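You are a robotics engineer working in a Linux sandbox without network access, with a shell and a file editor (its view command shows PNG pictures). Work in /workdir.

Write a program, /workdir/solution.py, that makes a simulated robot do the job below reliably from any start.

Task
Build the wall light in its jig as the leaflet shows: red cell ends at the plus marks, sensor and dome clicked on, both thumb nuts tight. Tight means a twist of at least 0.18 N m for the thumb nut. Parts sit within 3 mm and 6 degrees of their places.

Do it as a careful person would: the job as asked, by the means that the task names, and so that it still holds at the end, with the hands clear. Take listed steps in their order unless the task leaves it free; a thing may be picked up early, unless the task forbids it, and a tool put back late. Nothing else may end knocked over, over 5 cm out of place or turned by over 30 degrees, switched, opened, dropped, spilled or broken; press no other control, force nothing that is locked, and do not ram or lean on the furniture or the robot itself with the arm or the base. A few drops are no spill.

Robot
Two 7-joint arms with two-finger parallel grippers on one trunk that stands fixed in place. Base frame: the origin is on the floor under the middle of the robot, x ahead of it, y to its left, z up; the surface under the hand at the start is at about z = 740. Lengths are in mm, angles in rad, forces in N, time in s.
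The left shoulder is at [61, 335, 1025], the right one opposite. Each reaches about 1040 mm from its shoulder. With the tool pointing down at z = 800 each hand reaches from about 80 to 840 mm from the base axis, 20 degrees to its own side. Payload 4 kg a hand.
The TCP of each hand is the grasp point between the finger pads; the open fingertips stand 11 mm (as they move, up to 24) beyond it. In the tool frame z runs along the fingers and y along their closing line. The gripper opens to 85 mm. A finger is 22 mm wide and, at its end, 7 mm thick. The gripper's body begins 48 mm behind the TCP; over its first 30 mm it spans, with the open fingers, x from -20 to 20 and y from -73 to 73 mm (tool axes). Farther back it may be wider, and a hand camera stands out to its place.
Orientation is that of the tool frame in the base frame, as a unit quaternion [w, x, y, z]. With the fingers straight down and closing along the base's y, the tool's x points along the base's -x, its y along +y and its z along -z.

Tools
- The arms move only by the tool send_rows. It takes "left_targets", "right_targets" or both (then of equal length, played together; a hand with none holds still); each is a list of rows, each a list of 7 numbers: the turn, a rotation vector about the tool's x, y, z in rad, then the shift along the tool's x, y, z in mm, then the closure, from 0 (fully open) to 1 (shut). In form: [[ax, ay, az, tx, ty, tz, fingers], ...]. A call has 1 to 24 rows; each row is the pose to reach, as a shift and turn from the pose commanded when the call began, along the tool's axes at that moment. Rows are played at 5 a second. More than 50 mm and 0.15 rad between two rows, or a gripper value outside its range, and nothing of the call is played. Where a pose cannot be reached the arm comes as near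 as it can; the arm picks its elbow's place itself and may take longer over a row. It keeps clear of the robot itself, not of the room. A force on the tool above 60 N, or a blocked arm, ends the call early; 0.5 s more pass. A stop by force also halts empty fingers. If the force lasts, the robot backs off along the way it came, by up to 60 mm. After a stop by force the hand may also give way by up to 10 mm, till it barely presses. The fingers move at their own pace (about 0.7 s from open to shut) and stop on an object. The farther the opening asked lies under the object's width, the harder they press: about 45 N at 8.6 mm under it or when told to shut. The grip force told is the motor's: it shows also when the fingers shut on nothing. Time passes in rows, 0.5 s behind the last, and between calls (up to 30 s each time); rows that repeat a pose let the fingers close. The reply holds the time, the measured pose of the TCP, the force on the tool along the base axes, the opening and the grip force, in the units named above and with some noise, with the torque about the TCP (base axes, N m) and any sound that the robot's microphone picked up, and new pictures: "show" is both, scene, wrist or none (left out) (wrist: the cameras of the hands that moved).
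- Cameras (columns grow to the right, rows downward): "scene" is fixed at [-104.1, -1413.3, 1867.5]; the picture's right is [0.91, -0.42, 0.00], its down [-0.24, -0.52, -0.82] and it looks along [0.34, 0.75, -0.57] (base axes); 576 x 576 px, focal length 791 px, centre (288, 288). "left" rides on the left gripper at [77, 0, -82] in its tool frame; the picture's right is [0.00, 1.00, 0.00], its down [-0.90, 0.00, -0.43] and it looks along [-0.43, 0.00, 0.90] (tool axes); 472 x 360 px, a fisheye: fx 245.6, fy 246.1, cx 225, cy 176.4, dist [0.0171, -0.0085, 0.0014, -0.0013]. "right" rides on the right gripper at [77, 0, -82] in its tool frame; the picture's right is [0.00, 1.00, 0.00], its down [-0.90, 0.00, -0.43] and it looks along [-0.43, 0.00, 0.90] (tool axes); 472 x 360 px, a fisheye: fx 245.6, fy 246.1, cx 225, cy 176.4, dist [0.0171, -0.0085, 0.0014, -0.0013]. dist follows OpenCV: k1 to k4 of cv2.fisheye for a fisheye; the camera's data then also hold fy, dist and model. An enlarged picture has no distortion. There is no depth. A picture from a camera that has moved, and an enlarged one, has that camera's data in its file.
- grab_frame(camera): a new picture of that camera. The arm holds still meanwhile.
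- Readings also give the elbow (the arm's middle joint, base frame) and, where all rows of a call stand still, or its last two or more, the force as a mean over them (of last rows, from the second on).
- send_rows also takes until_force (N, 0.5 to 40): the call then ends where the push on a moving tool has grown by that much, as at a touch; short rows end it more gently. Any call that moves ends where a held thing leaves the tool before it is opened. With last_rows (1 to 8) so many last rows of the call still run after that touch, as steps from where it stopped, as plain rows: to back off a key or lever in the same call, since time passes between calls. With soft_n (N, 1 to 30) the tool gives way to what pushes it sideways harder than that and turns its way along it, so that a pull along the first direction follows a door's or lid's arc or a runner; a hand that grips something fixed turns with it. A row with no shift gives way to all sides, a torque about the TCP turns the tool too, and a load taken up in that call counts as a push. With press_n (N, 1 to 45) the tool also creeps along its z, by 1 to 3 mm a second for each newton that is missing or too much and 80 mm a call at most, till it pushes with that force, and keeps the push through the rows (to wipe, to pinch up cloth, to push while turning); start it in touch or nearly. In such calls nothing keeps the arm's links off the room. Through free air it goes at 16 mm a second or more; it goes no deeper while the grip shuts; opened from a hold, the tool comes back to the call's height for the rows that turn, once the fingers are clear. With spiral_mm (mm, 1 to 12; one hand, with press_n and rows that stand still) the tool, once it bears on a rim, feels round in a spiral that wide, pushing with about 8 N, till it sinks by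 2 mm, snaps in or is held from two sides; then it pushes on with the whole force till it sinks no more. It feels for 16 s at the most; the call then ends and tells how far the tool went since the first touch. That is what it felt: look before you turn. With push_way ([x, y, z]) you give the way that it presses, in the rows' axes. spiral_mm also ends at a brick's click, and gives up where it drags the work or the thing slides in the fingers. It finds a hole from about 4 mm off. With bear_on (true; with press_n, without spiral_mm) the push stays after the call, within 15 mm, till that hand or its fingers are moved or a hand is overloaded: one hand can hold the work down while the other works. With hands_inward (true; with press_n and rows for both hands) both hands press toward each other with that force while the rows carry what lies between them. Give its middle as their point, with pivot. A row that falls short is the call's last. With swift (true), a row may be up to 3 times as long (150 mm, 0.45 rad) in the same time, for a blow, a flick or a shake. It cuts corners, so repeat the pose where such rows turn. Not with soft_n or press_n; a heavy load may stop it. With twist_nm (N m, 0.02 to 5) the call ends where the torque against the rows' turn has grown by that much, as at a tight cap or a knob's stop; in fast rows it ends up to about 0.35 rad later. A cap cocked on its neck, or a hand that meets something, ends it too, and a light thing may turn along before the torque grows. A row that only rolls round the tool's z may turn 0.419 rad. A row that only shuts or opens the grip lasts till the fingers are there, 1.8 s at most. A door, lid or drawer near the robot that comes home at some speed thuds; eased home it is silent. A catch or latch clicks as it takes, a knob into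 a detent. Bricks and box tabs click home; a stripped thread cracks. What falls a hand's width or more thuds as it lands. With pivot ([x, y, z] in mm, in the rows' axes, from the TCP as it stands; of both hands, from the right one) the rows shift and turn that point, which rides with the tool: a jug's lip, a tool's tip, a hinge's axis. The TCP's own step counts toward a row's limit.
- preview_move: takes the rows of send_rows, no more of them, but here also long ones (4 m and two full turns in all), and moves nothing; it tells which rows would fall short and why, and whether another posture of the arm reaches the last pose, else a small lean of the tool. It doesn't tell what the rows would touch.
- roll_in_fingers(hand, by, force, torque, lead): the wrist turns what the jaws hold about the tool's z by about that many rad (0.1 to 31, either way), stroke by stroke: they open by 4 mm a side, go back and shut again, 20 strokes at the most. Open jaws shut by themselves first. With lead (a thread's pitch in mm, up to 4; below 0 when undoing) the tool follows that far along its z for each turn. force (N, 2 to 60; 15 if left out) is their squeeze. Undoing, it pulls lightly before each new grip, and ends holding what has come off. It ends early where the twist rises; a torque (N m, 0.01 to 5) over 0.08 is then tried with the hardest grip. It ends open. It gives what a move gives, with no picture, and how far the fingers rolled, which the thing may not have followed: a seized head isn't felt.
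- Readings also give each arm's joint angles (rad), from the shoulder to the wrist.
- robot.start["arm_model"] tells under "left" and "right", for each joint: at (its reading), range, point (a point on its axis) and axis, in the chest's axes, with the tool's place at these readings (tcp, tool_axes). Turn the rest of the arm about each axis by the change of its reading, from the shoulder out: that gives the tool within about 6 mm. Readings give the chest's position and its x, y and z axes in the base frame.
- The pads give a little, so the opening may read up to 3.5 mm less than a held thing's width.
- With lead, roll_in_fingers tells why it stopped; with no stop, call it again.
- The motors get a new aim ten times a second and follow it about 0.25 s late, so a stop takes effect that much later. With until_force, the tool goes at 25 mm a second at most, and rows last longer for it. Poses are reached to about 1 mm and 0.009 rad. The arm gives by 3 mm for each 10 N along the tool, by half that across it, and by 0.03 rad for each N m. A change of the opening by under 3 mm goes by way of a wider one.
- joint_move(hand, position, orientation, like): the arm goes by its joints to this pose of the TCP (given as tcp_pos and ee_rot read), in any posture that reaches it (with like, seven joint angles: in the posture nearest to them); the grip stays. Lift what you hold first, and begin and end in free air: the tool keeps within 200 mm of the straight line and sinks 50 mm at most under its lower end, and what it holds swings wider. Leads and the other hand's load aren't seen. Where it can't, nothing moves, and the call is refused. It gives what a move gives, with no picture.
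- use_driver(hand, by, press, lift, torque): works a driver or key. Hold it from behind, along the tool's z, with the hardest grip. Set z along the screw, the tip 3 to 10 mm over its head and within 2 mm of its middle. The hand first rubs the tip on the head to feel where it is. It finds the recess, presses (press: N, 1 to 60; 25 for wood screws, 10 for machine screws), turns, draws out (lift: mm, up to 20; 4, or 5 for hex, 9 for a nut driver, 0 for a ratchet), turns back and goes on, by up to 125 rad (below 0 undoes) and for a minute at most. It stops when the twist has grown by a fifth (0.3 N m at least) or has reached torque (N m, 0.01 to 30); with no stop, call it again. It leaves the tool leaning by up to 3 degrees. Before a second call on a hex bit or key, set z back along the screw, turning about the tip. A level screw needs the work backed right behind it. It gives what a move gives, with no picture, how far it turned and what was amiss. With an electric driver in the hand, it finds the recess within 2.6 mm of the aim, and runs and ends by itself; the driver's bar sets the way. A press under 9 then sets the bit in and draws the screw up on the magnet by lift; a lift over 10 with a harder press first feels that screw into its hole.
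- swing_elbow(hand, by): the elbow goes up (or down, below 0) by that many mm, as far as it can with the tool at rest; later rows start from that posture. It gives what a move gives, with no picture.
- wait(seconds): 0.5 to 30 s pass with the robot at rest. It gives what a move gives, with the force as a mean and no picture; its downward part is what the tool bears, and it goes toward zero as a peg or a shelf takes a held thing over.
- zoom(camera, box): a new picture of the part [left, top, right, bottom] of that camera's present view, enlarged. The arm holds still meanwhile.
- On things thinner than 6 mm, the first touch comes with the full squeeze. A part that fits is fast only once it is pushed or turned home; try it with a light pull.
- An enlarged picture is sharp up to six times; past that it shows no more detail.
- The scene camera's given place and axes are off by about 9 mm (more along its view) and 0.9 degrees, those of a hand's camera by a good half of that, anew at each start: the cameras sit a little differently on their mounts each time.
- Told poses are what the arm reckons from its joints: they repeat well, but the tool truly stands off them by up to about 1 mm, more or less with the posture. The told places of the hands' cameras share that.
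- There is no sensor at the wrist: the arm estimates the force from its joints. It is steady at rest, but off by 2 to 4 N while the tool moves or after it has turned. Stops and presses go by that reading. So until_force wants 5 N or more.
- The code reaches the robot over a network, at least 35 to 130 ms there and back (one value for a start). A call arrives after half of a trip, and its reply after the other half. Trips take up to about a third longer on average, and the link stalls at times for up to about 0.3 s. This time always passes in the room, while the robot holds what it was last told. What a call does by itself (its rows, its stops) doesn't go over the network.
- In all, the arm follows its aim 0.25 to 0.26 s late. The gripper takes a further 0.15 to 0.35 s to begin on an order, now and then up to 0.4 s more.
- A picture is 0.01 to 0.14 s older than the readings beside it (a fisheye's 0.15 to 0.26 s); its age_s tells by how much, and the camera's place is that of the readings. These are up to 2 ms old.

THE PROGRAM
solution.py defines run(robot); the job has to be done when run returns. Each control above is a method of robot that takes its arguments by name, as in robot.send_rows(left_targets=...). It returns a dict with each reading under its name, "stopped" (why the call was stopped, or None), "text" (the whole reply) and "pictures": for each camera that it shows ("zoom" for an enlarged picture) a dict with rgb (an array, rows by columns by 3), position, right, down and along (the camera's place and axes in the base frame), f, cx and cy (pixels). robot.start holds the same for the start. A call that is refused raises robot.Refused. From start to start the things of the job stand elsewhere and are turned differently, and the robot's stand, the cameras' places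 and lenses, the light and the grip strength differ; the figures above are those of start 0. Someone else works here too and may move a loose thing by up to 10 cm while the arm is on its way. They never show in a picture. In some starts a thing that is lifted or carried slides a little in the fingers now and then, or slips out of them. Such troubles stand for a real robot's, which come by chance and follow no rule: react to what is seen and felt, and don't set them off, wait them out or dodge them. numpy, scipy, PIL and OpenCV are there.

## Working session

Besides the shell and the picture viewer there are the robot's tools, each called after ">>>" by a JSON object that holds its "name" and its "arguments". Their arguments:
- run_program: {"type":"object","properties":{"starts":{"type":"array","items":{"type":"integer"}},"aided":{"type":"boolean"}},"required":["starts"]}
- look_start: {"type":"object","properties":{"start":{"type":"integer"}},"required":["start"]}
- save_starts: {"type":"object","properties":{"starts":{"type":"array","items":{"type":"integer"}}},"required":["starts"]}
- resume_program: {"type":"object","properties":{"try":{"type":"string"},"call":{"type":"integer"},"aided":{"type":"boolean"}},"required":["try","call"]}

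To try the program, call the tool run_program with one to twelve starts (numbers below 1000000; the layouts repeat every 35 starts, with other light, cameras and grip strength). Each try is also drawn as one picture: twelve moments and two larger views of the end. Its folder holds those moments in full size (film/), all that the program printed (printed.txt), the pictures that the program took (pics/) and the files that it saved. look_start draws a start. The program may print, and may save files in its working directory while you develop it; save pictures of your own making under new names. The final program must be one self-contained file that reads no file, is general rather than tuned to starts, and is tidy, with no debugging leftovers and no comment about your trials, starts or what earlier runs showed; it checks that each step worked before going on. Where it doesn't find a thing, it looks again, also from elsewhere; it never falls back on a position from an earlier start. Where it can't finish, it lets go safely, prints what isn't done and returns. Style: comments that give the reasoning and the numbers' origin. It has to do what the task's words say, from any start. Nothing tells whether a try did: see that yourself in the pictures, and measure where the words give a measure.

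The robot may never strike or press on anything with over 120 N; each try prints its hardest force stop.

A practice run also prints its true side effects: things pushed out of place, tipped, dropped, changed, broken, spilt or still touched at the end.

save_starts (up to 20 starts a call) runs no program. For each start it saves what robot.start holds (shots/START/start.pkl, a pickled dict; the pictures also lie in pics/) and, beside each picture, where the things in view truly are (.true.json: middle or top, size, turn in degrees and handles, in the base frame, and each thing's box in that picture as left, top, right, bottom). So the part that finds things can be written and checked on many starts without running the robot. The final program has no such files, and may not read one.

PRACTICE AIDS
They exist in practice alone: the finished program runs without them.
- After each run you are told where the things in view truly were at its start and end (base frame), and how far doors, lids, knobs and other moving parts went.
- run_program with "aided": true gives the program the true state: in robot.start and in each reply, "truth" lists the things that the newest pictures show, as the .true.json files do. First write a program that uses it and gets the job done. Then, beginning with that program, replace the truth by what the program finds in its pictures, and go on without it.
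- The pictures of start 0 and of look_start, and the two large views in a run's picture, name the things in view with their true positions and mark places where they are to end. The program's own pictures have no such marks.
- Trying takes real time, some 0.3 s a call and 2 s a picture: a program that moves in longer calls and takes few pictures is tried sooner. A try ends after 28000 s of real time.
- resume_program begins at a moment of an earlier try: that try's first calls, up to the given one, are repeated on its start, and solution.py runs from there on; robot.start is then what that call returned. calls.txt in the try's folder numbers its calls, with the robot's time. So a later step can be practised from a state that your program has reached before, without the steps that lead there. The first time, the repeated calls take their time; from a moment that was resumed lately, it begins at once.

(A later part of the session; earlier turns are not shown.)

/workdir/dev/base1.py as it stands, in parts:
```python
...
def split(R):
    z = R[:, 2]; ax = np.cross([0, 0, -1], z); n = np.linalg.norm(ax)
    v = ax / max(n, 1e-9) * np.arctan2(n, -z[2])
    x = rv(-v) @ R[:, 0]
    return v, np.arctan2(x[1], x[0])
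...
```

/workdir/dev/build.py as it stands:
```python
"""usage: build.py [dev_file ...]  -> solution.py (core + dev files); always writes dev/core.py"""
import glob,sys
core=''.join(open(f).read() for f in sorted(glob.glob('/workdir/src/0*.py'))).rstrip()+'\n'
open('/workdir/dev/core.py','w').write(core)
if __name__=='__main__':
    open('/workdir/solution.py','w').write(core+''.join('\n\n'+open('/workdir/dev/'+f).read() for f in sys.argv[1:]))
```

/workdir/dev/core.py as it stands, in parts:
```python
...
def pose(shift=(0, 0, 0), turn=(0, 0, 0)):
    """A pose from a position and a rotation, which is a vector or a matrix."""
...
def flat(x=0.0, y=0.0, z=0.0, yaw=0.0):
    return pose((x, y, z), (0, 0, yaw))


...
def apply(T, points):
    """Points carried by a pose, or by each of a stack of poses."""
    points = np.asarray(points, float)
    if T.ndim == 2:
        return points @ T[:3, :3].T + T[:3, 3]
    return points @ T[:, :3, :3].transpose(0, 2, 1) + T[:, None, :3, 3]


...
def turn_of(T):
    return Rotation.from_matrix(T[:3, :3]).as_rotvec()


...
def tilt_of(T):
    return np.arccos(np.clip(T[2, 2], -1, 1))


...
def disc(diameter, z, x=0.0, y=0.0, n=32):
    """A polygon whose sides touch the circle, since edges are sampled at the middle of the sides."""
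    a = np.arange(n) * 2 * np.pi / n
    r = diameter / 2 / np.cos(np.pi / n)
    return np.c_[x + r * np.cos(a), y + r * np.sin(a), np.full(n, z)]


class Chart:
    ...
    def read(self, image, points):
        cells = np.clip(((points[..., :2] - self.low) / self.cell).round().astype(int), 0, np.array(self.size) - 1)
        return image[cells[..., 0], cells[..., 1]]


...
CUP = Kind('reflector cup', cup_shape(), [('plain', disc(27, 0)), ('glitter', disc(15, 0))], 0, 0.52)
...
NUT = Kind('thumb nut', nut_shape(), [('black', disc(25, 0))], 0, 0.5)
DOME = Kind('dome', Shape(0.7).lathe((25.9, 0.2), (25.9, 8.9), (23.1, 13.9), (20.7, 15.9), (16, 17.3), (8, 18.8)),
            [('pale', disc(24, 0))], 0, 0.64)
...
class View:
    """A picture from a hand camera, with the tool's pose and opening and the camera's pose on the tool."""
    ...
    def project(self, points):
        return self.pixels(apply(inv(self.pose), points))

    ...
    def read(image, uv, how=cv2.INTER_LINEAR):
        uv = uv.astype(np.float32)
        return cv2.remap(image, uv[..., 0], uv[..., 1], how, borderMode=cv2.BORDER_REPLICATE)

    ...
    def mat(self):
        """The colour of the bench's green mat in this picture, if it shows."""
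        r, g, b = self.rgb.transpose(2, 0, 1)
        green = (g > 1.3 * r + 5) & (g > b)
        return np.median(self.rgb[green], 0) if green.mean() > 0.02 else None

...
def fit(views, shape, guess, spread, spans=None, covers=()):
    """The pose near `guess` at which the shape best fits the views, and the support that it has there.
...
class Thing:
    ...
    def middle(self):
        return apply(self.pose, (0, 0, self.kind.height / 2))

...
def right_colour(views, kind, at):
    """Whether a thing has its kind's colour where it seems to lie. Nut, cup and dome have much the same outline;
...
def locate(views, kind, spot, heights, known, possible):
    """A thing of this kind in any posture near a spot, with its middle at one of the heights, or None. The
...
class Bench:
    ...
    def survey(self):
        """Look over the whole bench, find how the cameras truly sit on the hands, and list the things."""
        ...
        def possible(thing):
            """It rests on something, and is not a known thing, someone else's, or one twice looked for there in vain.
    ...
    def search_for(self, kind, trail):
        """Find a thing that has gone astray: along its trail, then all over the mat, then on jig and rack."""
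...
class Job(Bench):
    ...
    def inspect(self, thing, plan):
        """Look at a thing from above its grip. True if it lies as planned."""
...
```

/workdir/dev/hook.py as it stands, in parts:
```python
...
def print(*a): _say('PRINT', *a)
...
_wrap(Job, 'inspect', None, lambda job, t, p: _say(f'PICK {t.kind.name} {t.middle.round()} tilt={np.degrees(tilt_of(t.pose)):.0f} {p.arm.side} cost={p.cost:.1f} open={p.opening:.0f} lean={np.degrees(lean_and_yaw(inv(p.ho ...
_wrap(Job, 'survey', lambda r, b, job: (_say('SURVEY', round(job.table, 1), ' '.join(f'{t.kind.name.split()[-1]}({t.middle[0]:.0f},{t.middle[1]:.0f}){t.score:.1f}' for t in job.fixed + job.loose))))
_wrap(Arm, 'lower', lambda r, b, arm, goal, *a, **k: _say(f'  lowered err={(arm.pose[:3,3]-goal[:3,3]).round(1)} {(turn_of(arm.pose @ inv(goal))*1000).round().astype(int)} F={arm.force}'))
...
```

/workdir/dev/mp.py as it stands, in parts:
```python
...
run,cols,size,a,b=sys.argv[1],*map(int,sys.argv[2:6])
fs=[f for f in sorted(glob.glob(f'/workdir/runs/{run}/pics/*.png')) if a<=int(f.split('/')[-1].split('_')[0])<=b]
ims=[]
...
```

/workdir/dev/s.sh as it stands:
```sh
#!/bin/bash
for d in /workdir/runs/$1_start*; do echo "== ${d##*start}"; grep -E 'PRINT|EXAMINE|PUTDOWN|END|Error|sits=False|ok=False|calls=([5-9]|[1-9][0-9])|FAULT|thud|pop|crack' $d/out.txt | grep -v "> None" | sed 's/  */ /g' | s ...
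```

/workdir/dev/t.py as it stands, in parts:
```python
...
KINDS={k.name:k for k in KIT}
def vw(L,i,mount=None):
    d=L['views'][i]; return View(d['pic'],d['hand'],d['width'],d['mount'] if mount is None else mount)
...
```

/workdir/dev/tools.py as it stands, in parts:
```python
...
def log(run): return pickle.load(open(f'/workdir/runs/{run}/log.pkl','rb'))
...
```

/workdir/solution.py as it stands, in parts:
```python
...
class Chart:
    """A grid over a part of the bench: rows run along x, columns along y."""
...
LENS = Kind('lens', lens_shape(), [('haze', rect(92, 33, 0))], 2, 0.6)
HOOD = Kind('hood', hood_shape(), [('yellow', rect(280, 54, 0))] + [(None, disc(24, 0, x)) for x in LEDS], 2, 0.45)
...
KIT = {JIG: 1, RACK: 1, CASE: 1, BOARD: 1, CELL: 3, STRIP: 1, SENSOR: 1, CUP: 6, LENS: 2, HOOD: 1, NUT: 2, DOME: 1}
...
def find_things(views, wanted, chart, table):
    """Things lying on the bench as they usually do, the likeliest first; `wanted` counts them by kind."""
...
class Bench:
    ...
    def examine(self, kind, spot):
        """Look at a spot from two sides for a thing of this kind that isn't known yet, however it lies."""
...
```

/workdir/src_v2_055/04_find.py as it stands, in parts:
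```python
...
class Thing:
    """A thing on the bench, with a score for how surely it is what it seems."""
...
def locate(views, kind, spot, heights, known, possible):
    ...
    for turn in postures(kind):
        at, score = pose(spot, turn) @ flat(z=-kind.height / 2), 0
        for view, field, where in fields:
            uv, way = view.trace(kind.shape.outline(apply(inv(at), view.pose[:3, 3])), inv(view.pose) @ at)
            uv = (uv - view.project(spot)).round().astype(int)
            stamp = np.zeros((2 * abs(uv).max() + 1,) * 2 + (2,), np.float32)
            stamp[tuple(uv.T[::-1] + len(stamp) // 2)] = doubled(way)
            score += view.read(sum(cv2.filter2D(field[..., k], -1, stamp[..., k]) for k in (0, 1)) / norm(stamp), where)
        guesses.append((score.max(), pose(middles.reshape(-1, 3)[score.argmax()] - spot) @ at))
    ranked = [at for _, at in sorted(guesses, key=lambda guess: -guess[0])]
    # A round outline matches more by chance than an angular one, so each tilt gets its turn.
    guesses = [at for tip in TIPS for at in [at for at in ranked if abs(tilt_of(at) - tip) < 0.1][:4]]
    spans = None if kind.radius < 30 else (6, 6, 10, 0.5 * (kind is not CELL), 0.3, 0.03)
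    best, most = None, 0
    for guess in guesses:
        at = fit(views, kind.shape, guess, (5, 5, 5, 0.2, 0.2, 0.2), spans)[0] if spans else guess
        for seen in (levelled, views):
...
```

View /workdir/tmp/m.png

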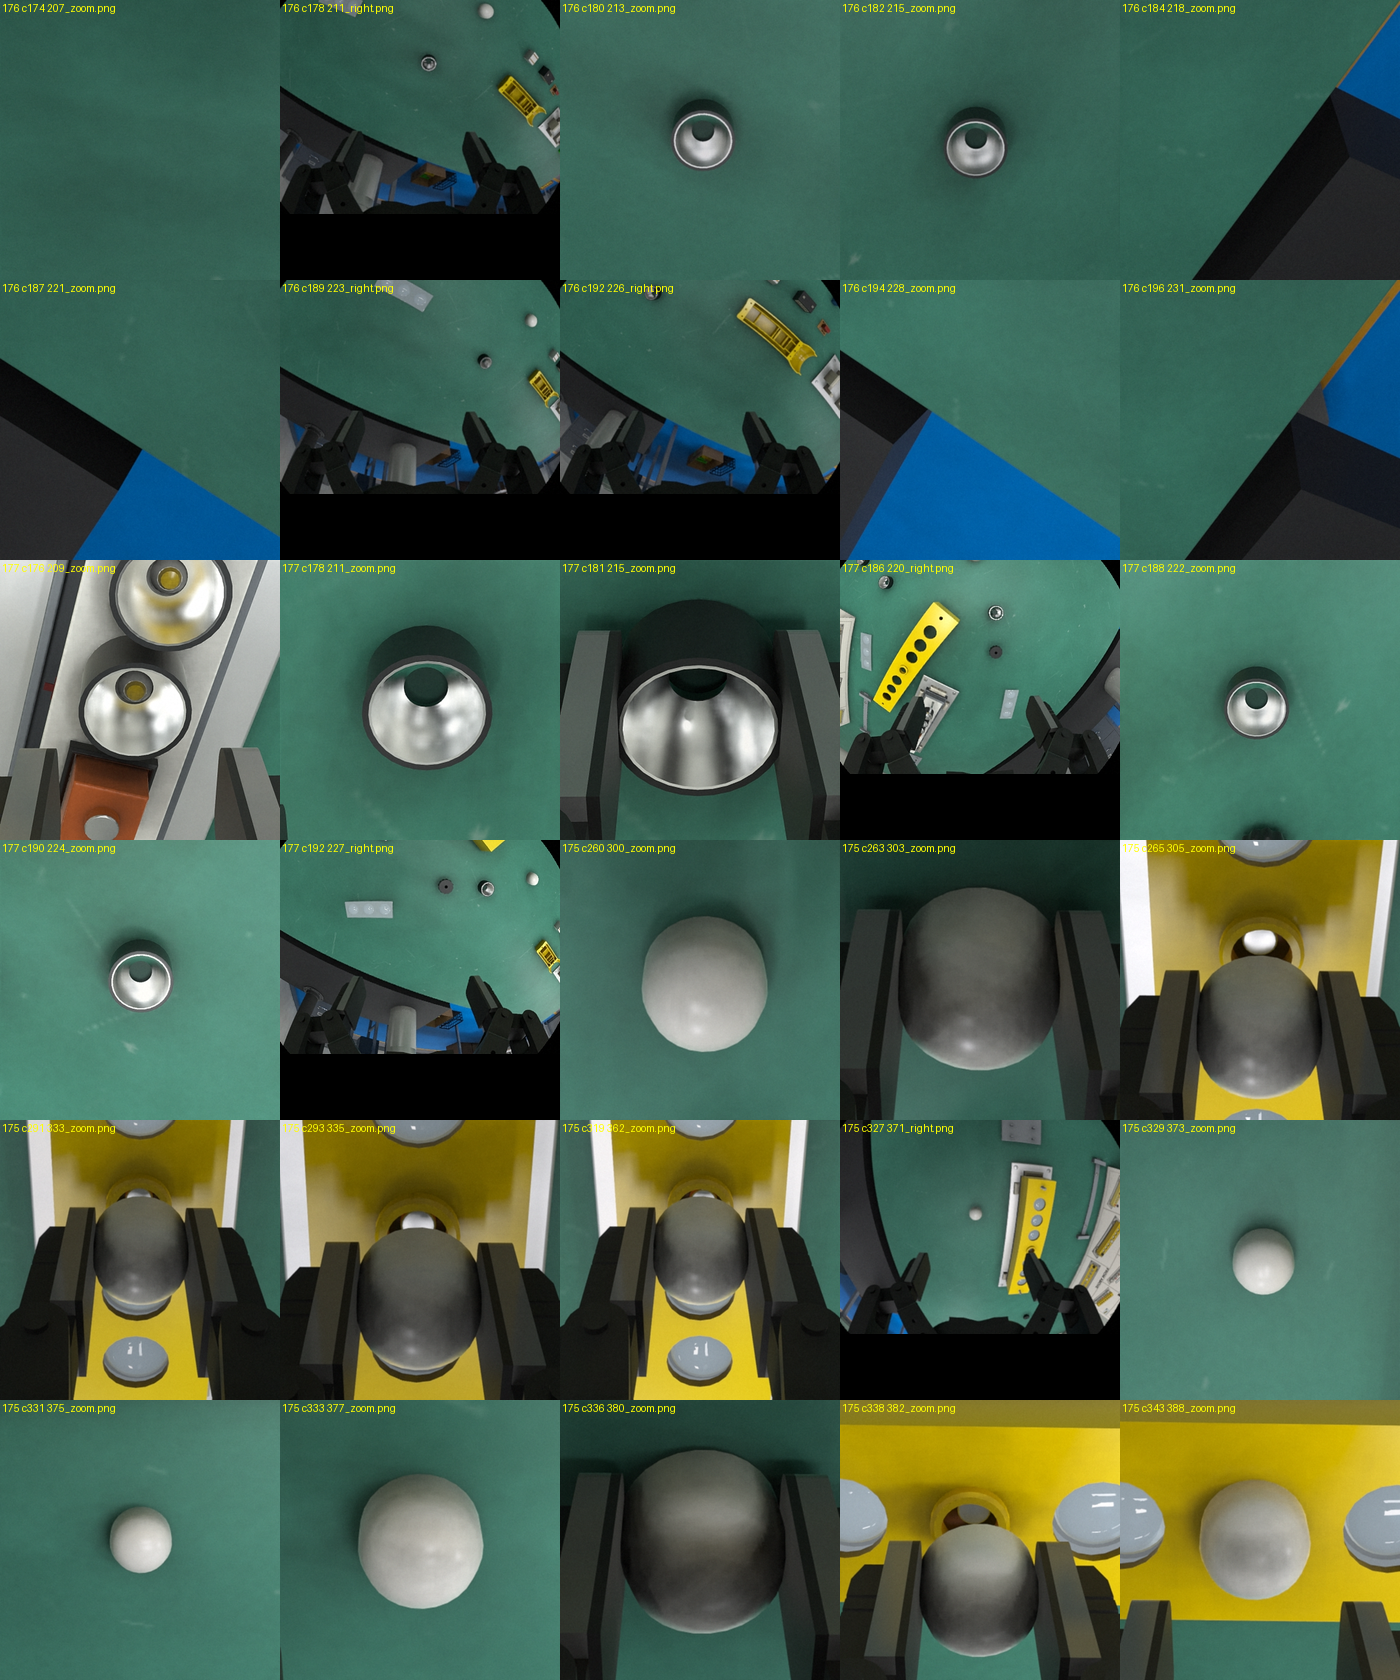

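```bash
cd /workdir/dev; cat > t63.py <<'E'
from core import *
import json
from PIL import Image
np.set_printoptions(suppress=True,precision=2)
mount=pose((77,0,-82),Rotation.from_matrix(np.array([[0,1,0],[-0.9,0,-0.43],[-0.43,0,0.9]]).T).as_matrix())
def load(r,n):
    j=json.load(open(f'/workdir/runs/{r}/pics/{n}.json')); j['rgb']=np.array(Image.open(f'/workdir/runs/{r}/pics/{n}.png').convert('RGB'))
    cam=pose(j['position'],Rotation.from_matrix(np.array([j['right'],j['down'],j['along']]).T).as_matrix())
    return View(j,cam@inv(mount),85,mount)
if __name__=='__main__':
  for r,n in (('056_start176','213_zoom'),('056_start176','215_zoom'),('056_start177','222_zoom'),('056_start177','224_zoom')):
    v=load(r,n); h,w=v.rgb.shape[:2]
    d=v.pose[:3,:3]@np.r_[(np.array([w/2,h/2])-v.centre)/v.focal,1]; p=v.pose[:3,3]+d*(752-v.pose[2,3])/d[2]
    at,s=fit([v],CUP.shape,flat(*p[:2],740),(9,9,2,0,0,0),(10,10,0,0,0,0))
    inside=apply(at,np.concatenate([disc(d,CUP.height-2,n=2*d) for d in (8,11,14,16)]))
    rgb=v.read(v.rgb,v.project(inside)[None])
    print(r,n,at[:3,3],round(s,2),np.percentile(rgb.sum(2)/v.mat.sum(),(2,5,10,50,90)),right_colour([v],CUP,at))
    for K in (DOME,NUT): 
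        a,s=fit([v],K.shape,at,(9,9,2,0,0,0),(5,5,0,0,0,0)); print('   ',K.name,round(s,2),right_colour([v],K,a))
E
python t63.py; ls t*.py | tr '\n' ' '; grep -l right_colour t*.py; cat t30.py
```

```text
056_start176 213_zoom [ 460.94 -310.06  739.55] 0.73 [0.5  0.59 0.63 1.77 2.46] True
    dome 0.44 False
    thumb nut 0.47 False
056_start176 215_zoom [ 459.01 -310.9   739.22] 0.73 [0.52 0.56 0.57 1.92 2.37] True
    dome 0.44 False
    thumb nut 0.45 False
056_start177 222_zoom [ 508.82 -259.15  742.82] 0.68 [0.54 0.55 0.58 2.   2.34] True
    dome 0.43 False
    thumb nut 0.48 False
056_start177 224_zoom [ 508.25 -263.63  739.73] 0.53 [0.56 0.64 0.67 1.56 2.17] True
    dome 0.44 False
    thumb nut 0.49 False
t.py t1.py t10.py t11.py t12.py t13.py t14.py t15.py t16.py t17.py t18.py t19.py t2.py t20.py t21.py t22.py t23.py t24.py t25.py t26.py t27.py t27b.py t28.py t29.py t3.py t30.py t31.py t32.py t33.py t34.py t35.py t36.py t37.py t38.py t39.py t4.py t40.py t41.py t42.py t43.py t44.py t45.py t46.py t47.py t48.py t5.py t50.py t51.py t52.py t53.py t54.py t6.py t60.py t61.py t62.py t63.py t7.py t8.py t9.py tools.py tr.py tri1.py t30.py
t63.py
"""t30.py RUN exam : candidates of locate"""
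from t import *
import inspect, t13
src=inspect.getsource(core.locate).replace("        if support > enough and","        print(thing.middle.round(1),f'tilt={np.degrees(tilt_of(at)):.0f} yaw={np.degrees(yaw_of(at)):.0f} sup={support:.2f}/{enough:.2f} shown={shown}/{whole} ev={evidence:.0f}',possible(thing),right_colour(views,kind,at)); CANDS.append((evidence,at,views))\n        if support > enough and")
core.CANDS=[]; exec(src,core.__dict__)
def go(run,k,n=2):
    core.CANDS.clear(); t13.redo(run,k); kind=KINDS[log(run)['exams'][k]['kind']]
    return [draw(v,[(kind.shape,at)]) for e,at,vs in sorted(core.CANDS,key=lambda c:-c[0])[:n] for v in vs]
if __name__=='__main__':
    mont(go(sys.argv[1],int(sys.argv[2])),4,'/workdir/tmp/m.png',1)
```

```bash
cd /workdir/dev; cat > t64.py <<'E'
import core,inspect
from t63 import *
src=inspect.getsource(core.locate).replace("        if support > enough and","        if support>0.35: print('  ',thing.middle.round(1),f'tilt={np.degrees(tilt_of(at)):.0f} from {np.degrees(tilt_of(guess)):.0f} {guess[:3,3]} sup={support:.2f}/{enough:.2f} shown={shown}/{whole} ev={evidence:.0f}',right_colour(views,kind,at))\n        if support > enough and")
exec(src,core.__dict__)
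for r,ns,xy in (('056_start176',('213_zoom','215_zoom'),(460,-310)),('056_start177',('222_zoom','224_zoom'),(508,-261))):
    vs=[]
    for n in ns:
        v=load(r,n); g=flat(*xy,740)
        at,s=fit([v],CUP.shape,g,(9,9,2,0,0,0),(10,10,0,0,0,0)); print(at[:3,3],s)
        e=g@inv(at); v.pose,v.hand=e@v.pose,e@v.hand; vs.append(v)
    heights=np.arange(741,740+CUP.radius,3)
    t=core.locate(vs,CUP,np.r_[xy,heights.mean()],heights,[],lambda t:True)
    print(r,t and (t.middle,t.score))
E
python t64.py
```

```text
[ 460.94 -310.06  739.57] 0.7303281853236605
[ 459.01 -310.9   739.19] 0.7271301682079494
   [ 460. -310.  748.] tilt=0 from 0 [ 459.62 -310.38  738.95] sup=0.74/0.36 shown=471/471 ev=303 True
   [ 460. -310.  748.] tilt=0 from 15 [ 463.2  -310.38  739.22] sup=0.73/0.36 shown=468/468 ev=295 True
   [ 460. -310.  748.] tilt=0 from 15 [ 462.16 -307.07  739.22] sup=0.74/0.36 shown=471/471 ev=303 True
   [ 460. -310.  748.] tilt=0 from 15 [ 462.16 -313.68  739.22] sup=0.74/0.36 shown=468/468 ev=297 True
   [ 460. -310.  748.] tilt=0 from 15 [ 458.58 -313.68  742.22] sup=0.74/0.36 shown=471/471 ev=301 True
   [ 459.2 -309.5  740.2] tilt=30 from 30 [ 456.14 -306.87  734.03] sup=0.36/0.36 shown=474/474 ev=121 True
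   [ 459.7 -309.2  745.2] tilt=34 from 30 [ 457.61 -305.39  737.03] sup=0.35/0.36 shown=471/471 ev=119 True
   [ 458.7 -307.3  739.1] tilt=40 from 45 [ 457.08 -302.28  735.31] sup=0.35/0.36 shown=471/471 ev=120 True
   [ 457.2 -310.2  736.4] tilt=152 from 150 [ 463.65 -310.38  747.97] sup=0.35/0.36 shown=407/407 ev=104 True
   [ 457.2 -308.6  736. ] tilt=151 from 150 [ 463.11 -310.89  747.97] sup=0.35/0.36 shown=407/407 ev=103 True
   [ 459.1 -309.4  745. ] tilt=175 from 165 [ 459.04 -310.38  757.78] sup=0.37/0.36 shown=410/410 ev=109 True
   [ 459.2 -309.4  744.3] tilt=175 from 165 [ 460.08 -310.68  754.78] sup=0.40/0.36 shown=410/410 ev=123 True
   [ 460.  -310.   748.1] tilt=180 from 180 [ 461.12 -310.38  758.05] sup=0.57/0.36 shown=410/410 ev=194 True
056_start176 (array([ 460.01, -310.02,  748.02]), np.float64(2.4290434661519162))
[ 508.82 -259.15  742.81] 0.6814049671935589
[ 508.27 -263.61  739.83] 0.533604871947839
   [ 508.  -261.   748.2] tilt=1 from 0 [ 507.62 -261.38  738.95] sup=0.62/0.36 shown=471/471 ev=247 True
   [ 508.1 -261.   748.2] tilt=1 from 15 [ 510.16 -258.07  742.22] sup=0.62/0.36 shown=474/474 ev=248 True
   [ 508.  -260.9  748.1] tilt=1 from 15 [ 512.7  -261.38  742.22] sup=0.62/0.36 shown=474/474 ev=247 True
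   [ 508.  -261.   748.2] tilt=1 from 15 [ 506.58 -264.68  742.22] sup=0.63/0.36 shown=474/474 ev=250 True
   [ 508.  -260.9  748.1] tilt=1 from 15 [ 510.16 -264.68  739.22] sup=0.62/0.36 shown=474/474 ev=246 True
   [ 506.9 -258.4  740.8] tilt=39 from 30 [ 505.61 -256.39  734.03] sup=0.37/0.36 shown=474/474 ev=126 True
   [ 506.1 -260.   737.8] tilt=22 from 30 [ 509.63 -256.39  734.03] sup=0.36/0.36 shown=471/471 ev=121 True
   [ 506.9 -258.5  740.7] tilt=40 from 45 [ 501.91 -256.04  735.31] sup=0.36/0.36 shown=471/471 ev=122 True
   [ 506.7 -258.4  739.9] tilt=139 from 135 [ 509.55 -262.92  746.69] sup=0.39/0.36 shown=410/410 ev=120 True
   [ 506.6 -258.2  739.4] tilt=139 from 135 [ 509.18 -263.85  746.69] sup=0.38/0.36 shown=413/413 ev=117 True
   [ 506.8 -258.5  740.3] tilt=140 from 150 [ 509.63 -263.36  747.97] sup=0.39/0.36 shown=410/410 ev=119 True
   [ 505.9 -259.9  737.4] tilt=155 from 150 [ 511.11 -261.89  747.97] sup=0.36/0.36 shown=410/410 ev=105 True
   [ 507.  -259.1  735.6] tilt=161 from 165 [ 510.16 -261.68  748.78] sup=0.40/0.36 shown=389/389 ev=117 True
   [ 507.6 -261.1  745.7] tilt=179 from 165 [ 508.08 -261.68  757.78] sup=0.39/0.36 shown=407/407 ev=116 True
   [ 508.5 -260.4  744.6] tilt=162 from 165 [ 509.7  -259.88  748.78] sup=0.35/0.36 shown=380/380 ev=96 True
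   [ 507.5 -261.1  745.7] tilt=179 from 165 [ 507.04 -261.38  757.78] sup=0.35/0.36 shown=410/410 ev=104 True
   [ 508.  -260.9  748.1] tilt=179 from 180 [ 507.62 -261.38  755.05] sup=0.47/0.36 shown=410/410 ev=150 True
056_start177 (array([ 508.05, -260.96,  748.2 ]), np.float64(2.2045825234549903))
```

```bash
cd /workdir; cp solution.py tmp/final_055.py; cd dev; cat > t65.py <<'E'
from t63 import *
for r,n,xy in (('056_start176','211_right',(391,-317)),('056_start177','220_right',(501,-250))):
    v=load(r,n); m=np.r_[xy,748.]
    for t in find_things([v],{k:KIT[k] for k in (CUP,LENS,HOOD,NUT,DOME)},Chart(m-230,m+230,2),740):
        print(r,t.kind.name,t.middle.round(),round(t.score,2))
        if t.kind in (CUP,DOME,NUT):
            inside=apply(t.pose,np.concatenate([disc(d,t.kind.height-2,n=2*d) for d in (8,11,14,16)]))
            print('     ',np.percentile(v.read(v.rgb,v.project(inside)[None]).sum(2)/v.mat.sum(),(2,5,10,50,90)))
E
python t65.py
```

```text
056_start176 reflector cup [ 461. -309.  748.] 1.89
      [0.49 0.54 0.59 1.18 1.95]
056_start176 dome [ 595. -339.  749.] 1.65
      [2.07 2.11 2.15 2.36 2.5 ]
056_start176 thumb nut [ 603. -541.  748.] 1.24
      [0.42 0.51 0.58 0.66 0.73]
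056_start176 dome [ 598. -475.  749.] 1.13
      [1.55 1.63 1.7  2.26 2.55]
056_start177 thumb nut [ 468. -194.  748.] 2.16
      [0.56 0.59 0.6  0.63 0.65]
056_start177 lens [361. -96. 745.] 2.09
056_start177 hood [616. -83. 760.] 1.93
056_start177 reflector cup [ 508. -260.  748.] 1.78
      [0.51 0.56 0.64 1.03 2.05]
056_start177 reflector cup [ 733. -218.  748.] 1.66
      [0.44 0.46 0.5  1.26 1.73]
056_start177 lens [530. -57. 745.] 1.36
```

```bash
cd /workdir/dev; python build.py hook.py; cat t13.py
```

```text
from t import *
def redo(run,k,show=None):
    L=log(run); e=L['exams'][k]; j=Job.__new__(Job); j.table=e['table']; j.fixed=[Thing(KINDS[n],p) for n,p,f in e['things']]; j.loose=[]; j.mistaken=[]; j.foreign=np.zeros((2000,2000),bool); j.chart=Chart((180,-660),(1060,720),2); j.room_map=np.full(j.chart.size,1000.)
    vs=[vw(L,i) for i in e['views']]; it=iter(vs)
    class A: zoom=frame=lambda *a: next(it)
    j.look_down=lambda *a: A(); t0=time.time(); kind=KINDS[e['kind']]; r=j.examine(kind,e['spot'])
    tr=[(t['centre'],t['tilt']) for t in e['truth'] or [] if e['kind'].split()[-1] in t['name'] and norm(np.array(t['centre'][:2])-e['spot'][:2])<70]
    print(run,k,e['kind'],e['spot'].round(),r and f'{r.middle.round(1)} tilt={np.degrees(tilt_of(r.pose)):.0f} m={r.score-1:.2f}',tr,f'{time.time()-t0:.0f}s',flush=True)
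    if show is not None: show+=[draw(v,[(kind.shape,r.pose)] if r else []) for v in vs]
if __name__=='__main__':
    ims=[]
    for k in sys.argv[2:]: redo(sys.argv[1],int(k),ims)
    mont(ims,4,'/workdir/tmp/m.png',1)
```

>>> {"name": "run_program", "arguments": {"starts": [175,176,177]}}

```text
start 175: the program ran to its end; ended at 846 s after 288 calls; force stops 0; side effects: none; picture: runs/057_start175/film.png
truly, at the start (base frame, mm): back case middle [540.0, 354.0, 771.0], turned -172.0 degrees; light hood middle [621.0, -162.0, 761.0], turned 94.0 degrees; lamp strip middle [715.0, 40.0, 755.0], turned -90.0 degrees; lithium cell middle [448.0, 264.0, 752.0], turned -6.0 degrees; lithium cell middle [335.0, 121.0, 749.0], turned -101.0 degrees; lithium cell middle [502.0, 125.0, 749.0], turned -23.0 degrees; driver board middle [428.0, 71.0, 749.0], turned -73.0 degrees; reflector cup middle [381.0, -140.0, 748.0], turned -136.0 degrees; reflector cup middle [406.0, -336.0, 748.0], turned -172.0 degrees; reflector cup middle [444.0, -424.0, 748.0], turned 35.0 degrees; reflector cup middle [377.0, -77.0, 748.0], turned -151.0 degrees; reflector cup middle [453.0, -118.0, 748.0], turned -147.0 degrees; reflector cup middle [306.0, -114.0, 748.0], turned -46.0 degrees; triple lens middle [714.0, -196.0, 745.0], turned -86.0 degrees; triple lens middle [849.0, -365.0, 745.0], turned 91.0 degrees; sensor block middle [627.0, 102.0, 749.0], turned -118.0 degrees
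truly, at the end (base frame, mm): back case middle [533.0, -59.0, 777.0], turned -90.0 degrees; light hood middle [534.0, -59.0, 779.0], turned 90.0 degrees; lamp strip middle [534.0, -59.0, 774.0], turned -90.0 degrees; lithium cell middle [533.0, -115.0, 759.0], turned -90.0 degrees; lithium cell middle [533.0, -46.0, 759.0], turned -90.0 degrees; lithium cell middle [534.0, 24.0, 759.0], turned -90.0 degrees; driver board middle [534.0, -164.0, 759.0], turned -90.0 degrees; reflector cup middle [534.0, 6.0, 781.0], turned -117.0 degrees; reflector cup middle [535.0, -155.0, 781.0], turned -147.0 degrees; triple lens middle [535.0, 5.0, 786.0], turned -90.0 degrees; triple lens middle [535.0, -125.0, 786.0], turned 90.0 degrees; sensor block middle [534.0, -59.0, 782.0], turned -90.0 degrees; sensor dome middle [534.0, -59.0, 805.0], turned 126.0 degrees; thumb nut middle [533.0, 68.0, 803.0], turned 171.0 degrees; thumb nut middle [534.0, -186.0, 803.0], turned -42.0 degrees; plug block middle [593.0, -670.0, 750.0], turned -90.0 degrees

start 176: the program ran to its end; ended at 882 s after 302 calls; force stops 0; side effects: none; picture: runs/057_start176/film.png
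truly, at the start (base frame, mm): back case middle [629.0, 338.0, 771.0], turned -87.0 degrees; light hood middle [637.0, -39.0, 761.0], turned -95.0 degrees; lamp strip middle [715.0, 240.0, 755.0], turned -90.0 degrees; lithium cell middle [385.0, 444.0, 749.0], turned 107.0 degrees; lithium cell middle [316.0, 259.0, 749.0], turned 172.0 degrees; lithium cell middle [345.0, 336.0, 749.0], turned 9.0 degrees; driver board middle [439.0, 260.0, 749.0], turned 152.0 degrees; reflector cup middle [568.0, -259.0, 748.0], turned -174.0 degrees; reflector cup middle [457.0, 44.0, 748.0], turned -90.0 degrees; reflector cup middle [555.0, -106.0, 748.0], turned 55.0 degrees; reflector cup middle [777.0, -156.0, 748.0], turned -5.0 degrees; reflector cup middle [391.0, -317.0, 748.0], turned 175.0 degrees; reflector cup middle [325.0, -84.0, 748.0], turned -124.0 degrees; triple lens middle [863.0, -144.0, 745.0], turned 156.0 degrees; triple lens middle [486.0, -108.0, 745.0], turned -91.0 degrees; sensor block middle [770.0, 441.0, 749.0], turned -108.0 degrees
truly, at the end (base frame, mm): back case middle [532.0, 141.0, 777.0], turned -90.0 degrees; light hood middle [533.0, 141.0, 779.0], turned -90.0 degrees; lamp strip middle [532.0, 141.0, 774.0], turned -90.0 degrees; reflector cup middle [532.0, 46.0, 781.0], turned -45.0 degrees; triple lens middle [532.0, 208.0, 786.0], turned -90.0 degrees; triple lens middle [532.0, 77.0, 786.0], turned -90.0 degrees; sensor dome middle [533.0, 141.0, 805.0], turned 119.0 degrees; thumb nut middle [532.0, 14.0, 803.0], turned 108.0 degrees; thumb nut middle [532.0, 268.0, 803.0], turned 87.0 degrees; lower shell middle [513.0, -541.0, 751.0], turned -90.0 degrees; plug block middle [593.0, -470.0, 750.0], turned -90.0 degrees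; torch battery middle [598.0, -540.0, 752.0], turned -90.0 degrees; lamp board middle [653.0, -720.0, 758.0], turned -90.0 degrees

start 177: the program ran to its end; ended at 978 s after 339 calls; force stops 0; side effects: none; picture: runs/057_start177/film.png
truly, at the start (base frame, mm): back case middle [633.0, 255.0, 771.0], turned -90.0 degrees; light hood middle [617.0, -85.0, 761.0], turned -102.0 degrees; lamp strip middle [715.0, 190.0, 755.0], turned -90.0 degrees; lithium cell middle [461.0, 507.0, 749.0], turned 149.0 degrees; lithium cell middle [508.0, 364.0, 753.0], turned 0.0 degrees; lithium cell middle [554.0, 288.0, 749.0], turned -168.0 degrees; driver board middle [710.0, 444.0, 749.0], turned 32.0 degrees; reflector cup middle [511.0, -366.0, 748.0], turned -137.0 degrees; reflector cup middle [820.0, -248.0, 748.0], turned 15.0 degrees; reflector cup middle [436.0, -269.0, 748.0], turned -107.0 degrees; reflector cup middle [501.0, -314.0, 748.0], turned 105.0 degrees; reflector cup middle [732.0, -220.0, 748.0], turned 120.0 degrees; reflector cup middle [678.0, -382.0, 748.0], turned -138.0 degrees; triple lens middle [731.0, -54.0, 745.0], turned 103.0 degrees; triple lens middle [365.0, -99.0, 745.0], turned -63.0 degrees; sensor block middle [663.0, 427.0, 749.0], turned 75.0 degrees
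truly, at the end (base frame, mm): back case middle [533.0, 90.0, 777.0], turned -90.0 degrees; light hood middle [533.0, 90.0, 779.0], turned -90.0 degrees; triple lens middle [532.0, 154.0, 786.0], turned 91.0 degrees; triple lens middle [534.0, 24.0, 786.0], turned -90.0 degrees; sensor dome middle [533.0, 90.0, 805.0], turned -131.0 degrees; thumb nut middle [533.0, -37.0, 803.0], turned -120.0 degrees; thumb nut middle [532.0, 217.0, 803.0], turned 160.0 degrees; lower shell middle [513.0, -591.0, 751.0], turned -90.0 degrees; plug block middle [593.0, -520.0, 750.0], turned -90.0 degrees; torch battery middle [598.0, -590.0, 752.0], turned -90.0 degrees
```

```bash
cd /workdir; cp tmp/final_055.py solution.py; cd dev; ./s.sh 057; cat > t66.py <<'E'
from t import *
for r in ('057_start176','057_start177'):
    L=log(r); s=list(L['snaps'].values())[0]; ch=Chart((180,-660),(1060,720),2)
    for e in L['exams']:
        print(r,e['kind'],e['spot'].round(),'foreign',ch.read(s['foreign'],e['spot']),'room',ch.read(s['room'],e['spot']),[(n,p[:3,3].round()) for n,p,f in e['things'] if norm(p[:2,3]-e['spot'][:2])<150])
E
python t66.py
```

```text
== 175
[27 53] PUTDOWN [410. 10. 740.]
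[287 843] PRINT The wall light is built.
[288 846] END real 2311 cpu 43
== 176
[279 655] PUTDOWN [420. 0. 740.]
[301 878] PRINT The wall light is built.
[302 882] END real 2355 cpu 40
== 177
[193 339] PRINT Trying again: the lens left the fingers on the way.
[201 350] EXAMINE#0 v70 lens [419. -17. 745.] -> [419.5 -17.2 745.2] tilt=0 m=1.09 cpu=13
[277 490] PRINT Trying again: the thumb nut does not show in the hand as it should.
[277 490] PUTDOWN [420. 0. 740.]
[289 509] EXAMINE#1 v102 thumb nut [420. -0. 748.] -> [419.2 -0.8 747.5] tilt=0 m=1.07 cpu=3
[313 734] PUTDOWN [420. 0. 740.]
[337 974] PRINT The wall light is built.
[339 978] END real 2517 cpu 56
057_start177 lens [419. -17. 745.] foreign False room 372.0 [('driver board', array([534., -16., 749.])), ('cell', array([533.,  34., 750.])), ('reflector cup', array([534.,  -6., 773.])), ('reflector cup', array([535.,  25., 773.])), ('reflector cup', array([534.,  55., 773.]))]
057_start177 thumb nut [420.  -0. 748.] foreign False room 372.0 [('jig', array([533.,  90., 746.])), ('back case', array([533.,  90., 746.])), ('driver board', array([534., -16., 749.])), ('cell', array([533.,  34., 750.])), ('lamp strip', array([534.,  89., 771.])), ('sensor', array([533.,  90., 773.])), ('reflector cup', array([535.,  -6., 773.])), ('reflector cup', array([535.,  24., 773.])), ('reflector cup', array([535.,  55., 773.])), ('lens', array([534.,  24., 780.])), ('hood', array([534.,  89., 758.])), ('dome', array([534.,  90., 795.]))]
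```

```bash
cd /workdir/dev; ls ../runs/056_start176/pics/*.png | head -14 | xargs -n1 basename | tr '\n' ' '; cat > t67.py <<'E'
"""Replay survey and one search of a clean run from its pictures."""
from t import *
import json,glob,inspect
from PIL import Image
src=inspect.getsource(core.locate).replace("        if support > enough and","        if support>0.45: print('  ',thing.middle.round(1),f'tilt={np.degrees(tilt_of(at)):.0f} sup={support:.2f}/{enough:.2f} shown={shown}/{whole} ev={evidence:.0f}',possible(thing),right_colour(views,kind,at))\n        if support > enough and")
exec(src,core.__dict__)
def pic(f):
    j=json.load(open(f[:-3]+'json')); j['rgb']=np.array(Image.open(f).convert('RGB')); return j
def replay(run,hookrun):
    class R: start=log(hookrun)['start']
    j=Job(R); P=sorted(glob.glob(f'/workdir/runs/{run}/pics/*.png'))[3:]
    for a in j.arms: a.nominal=a.mount
    def view(a,f,w):
        p=pic(f); a.pose=a.aim=pose(p['position'],Rotation.from_matrix(np.array([p['right'],p['down'],p['along']]).T).as_matrix())@inv(a.nominal); a.width=w
        return a.view(p)
    def both(x,y,z,yaw,w):
        fs=[P.pop(0),P.pop(0)]
        return [view(a,[f for f in fs if a.side in f][0],w) for a in j.arms]
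    j.look_with_both=both
    for a in j.arms: a.zoom=a.frame=lambda *k,a=a: view(a,P.pop(0),a.width)
    j.survey()
    print(' '.join(f'{t.kind.name.split()[-1]}({t.middle[0]:.0f},{t.middle[1]:.0f}){t.score:.1f}' for t in j.fixed+j.loose))
    for a,s in zip(j.arms,list(log(hookrun)['snaps'].values())[0]['arms']): print('mount diff',(inv(s[0])@a.mount)[:3,3],turn_of(inv(s[0])@a.mount)*1000)
    return j,P,view
if __name__=='__main__':
  for run,first,old,trail in (('056_start176','211',(391,-317),[(391,-317,748)]),('056_start177','220',(511,-366),[(511,-366,748),(508,-261,748)])):
    j,P,view=replay(run,run.replace('056','057'))
    while not P[0].split('/')[-1].startswith(first): P.pop(0)
    del P[3:]
    t=min(j.loose,key=lambda t:norm(t.middle[:2]-old)); j.loose.remove(t)
    j.look_down=lambda *a: j.arms[1]
    try: j.search_for(CUP,[np.array(s,float) for s in trail]); print('found',j.loose[-1].middle)
    except IndexError: print('rejected')
E
python t67.py
```

```text
000_left.png 000_right.png 000_scene.png 001_left.png 001_right.png 002_zoom.png 003_zoom.png 004_left.png 004_right.png 005_left.png 005_right.png 010_zoom.png 011_left.png 015_zoom.png jig(532,140)2.1 rack(508,415)2.1 case(629,337)1.8 board(438,260)1.9 cell(344,337)2.0 cell(385,444)2.0 cell(316,258)1.8 strip(715,239)2.2 sensor(771,440)2.1 cup(457,44)1.9 cup(390,-316)1.8 cup(325,-83)1.8 cup(556,-104)1.7 cup(776,-154)1.6 cup(567,-258)1.6 lens(485,-108)2.1 lens(862,-143)1.8 hood(636,-39)2.1 nut(543,543)2.1 nut(746,-197)1.8 dome(591,-337)1.8
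mount diff [-0.064 -0.252 -0.253] [-1.759  0.487  0.255]
mount diff [0.085 0.072 0.061] [ 0.512 -0.776 -0.106]
   [ 459.5 -309.4  738.3] tilt=2 sup=0.52/0.36 shown=471/471 ev=197 False True
   [ 459.4 -309.3  738.1] tilt=2 sup=0.53/0.36 shown=471/471 ev=203 False True
   [ 459.6 -309.7  739. ] tilt=3 sup=0.47/0.36 shown=471/471 ev=172 False True
   [ 459.3 -309.2  738. ] tilt=4 sup=0.50/0.36 shown=474/474 ev=191 False True
   [ 458.3 -310.4  740.3] tilt=13 sup=0.45/0.36 shown=459/459 ev=161 False True
   [ 459.4 -309.3  737.8] tilt=179 sup=0.47/0.36 shown=410/410 ev=153 False True
   [ 459.4 -309.3  737.8] tilt=179 sup=0.48/0.36 shown=410/410 ev=157 False True
   [ 459.3 -309.2  737.7] tilt=178 sup=0.46/0.36 shown=410/410 ev=149 False True
   [ 459.4 -309.3  737.8] tilt=179 sup=0.48/0.36 shown=410/410 ev=154 False True
rejected
jig(533,90)2.1 rack(507,364)1.9 case(633,255)1.8 board(710,444)2.1 cell(460,507)1.9 cell(507,364)1.9 cell(554,287)1.8 strip(715,191)2.3 sensor(663,427)2.2 cup(510,-367)1.8 cup(500,-315)1.8 cup(436,-269)1.8 cup(731,-221)1.7 cup(676,-383)1.7 cup(819,-250)1.7 lens(730,-57)2.3 lens(365,-100)2.2 hood(616,-85)2.1 nut(471,-198)2.0 nut(874,349)1.9 dome(598,-337)2.0
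mount diff [0.016 0.554 0.46 ] [ 3.798 -0.153 -0.598]
mount diff [0.    0.533 0.382] [3.988 0.209 1.326]
   [ 510.9 -261.4  750.1] tilt=1 sup=0.59/0.36 shown=474/474 ev=234 True True
   [ 510.9 -261.3  750. ] tilt=1 sup=0.60/0.36 shown=471/471 ev=233 True True
   [ 510.9 -261.3  750.1] tilt=1 sup=0.61/0.36 shown=474/474 ev=241 True True
   [ 510.9 -261.3  750.1] tilt=1 sup=0.60/0.36 shown=474/474 ev=236 True True
found [ 510.917 -261.348  748.05 ]
```

```bash
cd /workdir; python - <<'E'
p='src/04_find.py'; s=open(p).read()
old="""        guesses.append((score.max(), pose(middles"""
new="""        score *= middles[..., 2] + (apply(at, kind.corners) - spot)[:, 2].min() > heights[0] - 4  # not sunk in the bench
        guesses.append((score.max(), pose(middles"""
assert s.count(old)==1; open(p,'w').write(s.replace(old,new))
E
cd dev; python -c "import build"; md5sum ../solution.py; python t67.py | grep -v -E "^jig|^mount"
cat > t68.py <<'E'
"""Redo all recorded exams; print where the result differs from the logged one."""
from t import *
import glob,multiprocessing as mp
def one(run):
    try: L=log(run)
    except Exception: return []
    out=[]
    for k,e in enumerate(L.get('exams',[])[:6]):
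        j=Job.__new__(Job); j.table=e['table']; j.fixed=[Thing(KINDS[n],p) for n,p,f in e['things']]; j.loose=[]; j.mistaken=[]; j.chart=Chart((180,-660),(1060,720),2)
        s=list(L['snaps'].values())[0]; j.room_map=s['room']; j.foreign=s.get('foreign',np.zeros(j.chart.size,bool))
        it=iter([vw(L,i) for i in e['views']])
        class A: zoom=frame=lambda *a: next(it)
        j.look_down=lambda *a: A(); kind=KINDS[e['kind']]; r=j.examine(kind,e['spot']); o=None if e['at'] is None else Thing(kind,e['at'])
        f=lambda t: t and f'{t.middle.round(1)} tilt={np.degrees(tilt_of(t.pose)):.0f} m={t.score-1:.2f}'
        same=(r is None and o is None) or (r and o and norm(r.middle-o.middle)<1.5 and abs(tilt_of(r.pose)-tilt_of(o.pose))<0.1)
        out.append(bool(same))
        if not same: print(run,k,e['kind'],e['spot'].round(),'was',f(o),'now',f(r),flush=True)
    return out
if __name__=='__main__':
    cv2.setNumThreads(1)
    runs=[f.split('/')[-2] for f in sorted(glob.glob('/workdir/runs/0[45]*/log.pkl')) if int(f.split('/')[-2][:3])>=int(sys.argv[1])]
    with mp.Pool(2,maxtasksperchild=4) as p: R=sum(p.map(one,runs,1),[])
    print(sum(R),'of',len(R),'same')
E
OMP_NUM_THREADS=1 OPENBLAS_NUM_THREADS=1 timeout 500 python t68.py 48
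```

```text
0b47885cb82bffb099a13ef4ec982eb2  ../solution.py
   [ 459.5 -309.3  738.2] tilt=2 sup=0.52/0.36 shown=471/471 ev=197 False True
   [ 460.2 -309.2  741.5] tilt=5 sup=0.48/0.36 shown=471/471 ev=180 False True
   [ 460.4 -309.1  741.6] tilt=5 sup=0.49/0.36 shown=471/471 ev=183 False True
   [ 460.1 -309.2  741.4] tilt=5 sup=0.49/0.36 shown=474/474 ev=184 False True
   [ 460.2 -309.9  741.8] tilt=5 sup=0.53/0.36 shown=474/474 ev=203 False True
   [ 459.4 -309.3  737.8] tilt=179 sup=0.48/0.36 shown=410/410 ev=155 False True
rejected
   [ 510.9 -261.4  750.1] tilt=1 sup=0.59/0.36 shown=474/474 ev=234 True True
   [ 510.9 -261.3  750.1] tilt=1 sup=0.61/0.36 shown=474/474 ev=242 True True
   [ 510.9 -261.3  750.1] tilt=1 sup=0.61/0.36 shown=474/474 ev=241 True True
   [ 510.9 -261.3  750.1] tilt=1 sup=0.60/0.36 shown=474/474 ev=236 True True
   [ 510.9 -261.3  750.1] tilt=1 sup=0.60/0.36 shown=474/474 ev=237 True True
found [ 510.92  -261.346  748.05 ]
052_start134 0 thumb nut [851. 246. 748.] was None now [849.2 246.4 747.5] tilt=0 m=0.70
052_start134 1 thumb nut [246. 121. 748.] was [232.6 104.  751.2] tilt=113 m=1.50 now None
83 of 85 same
```

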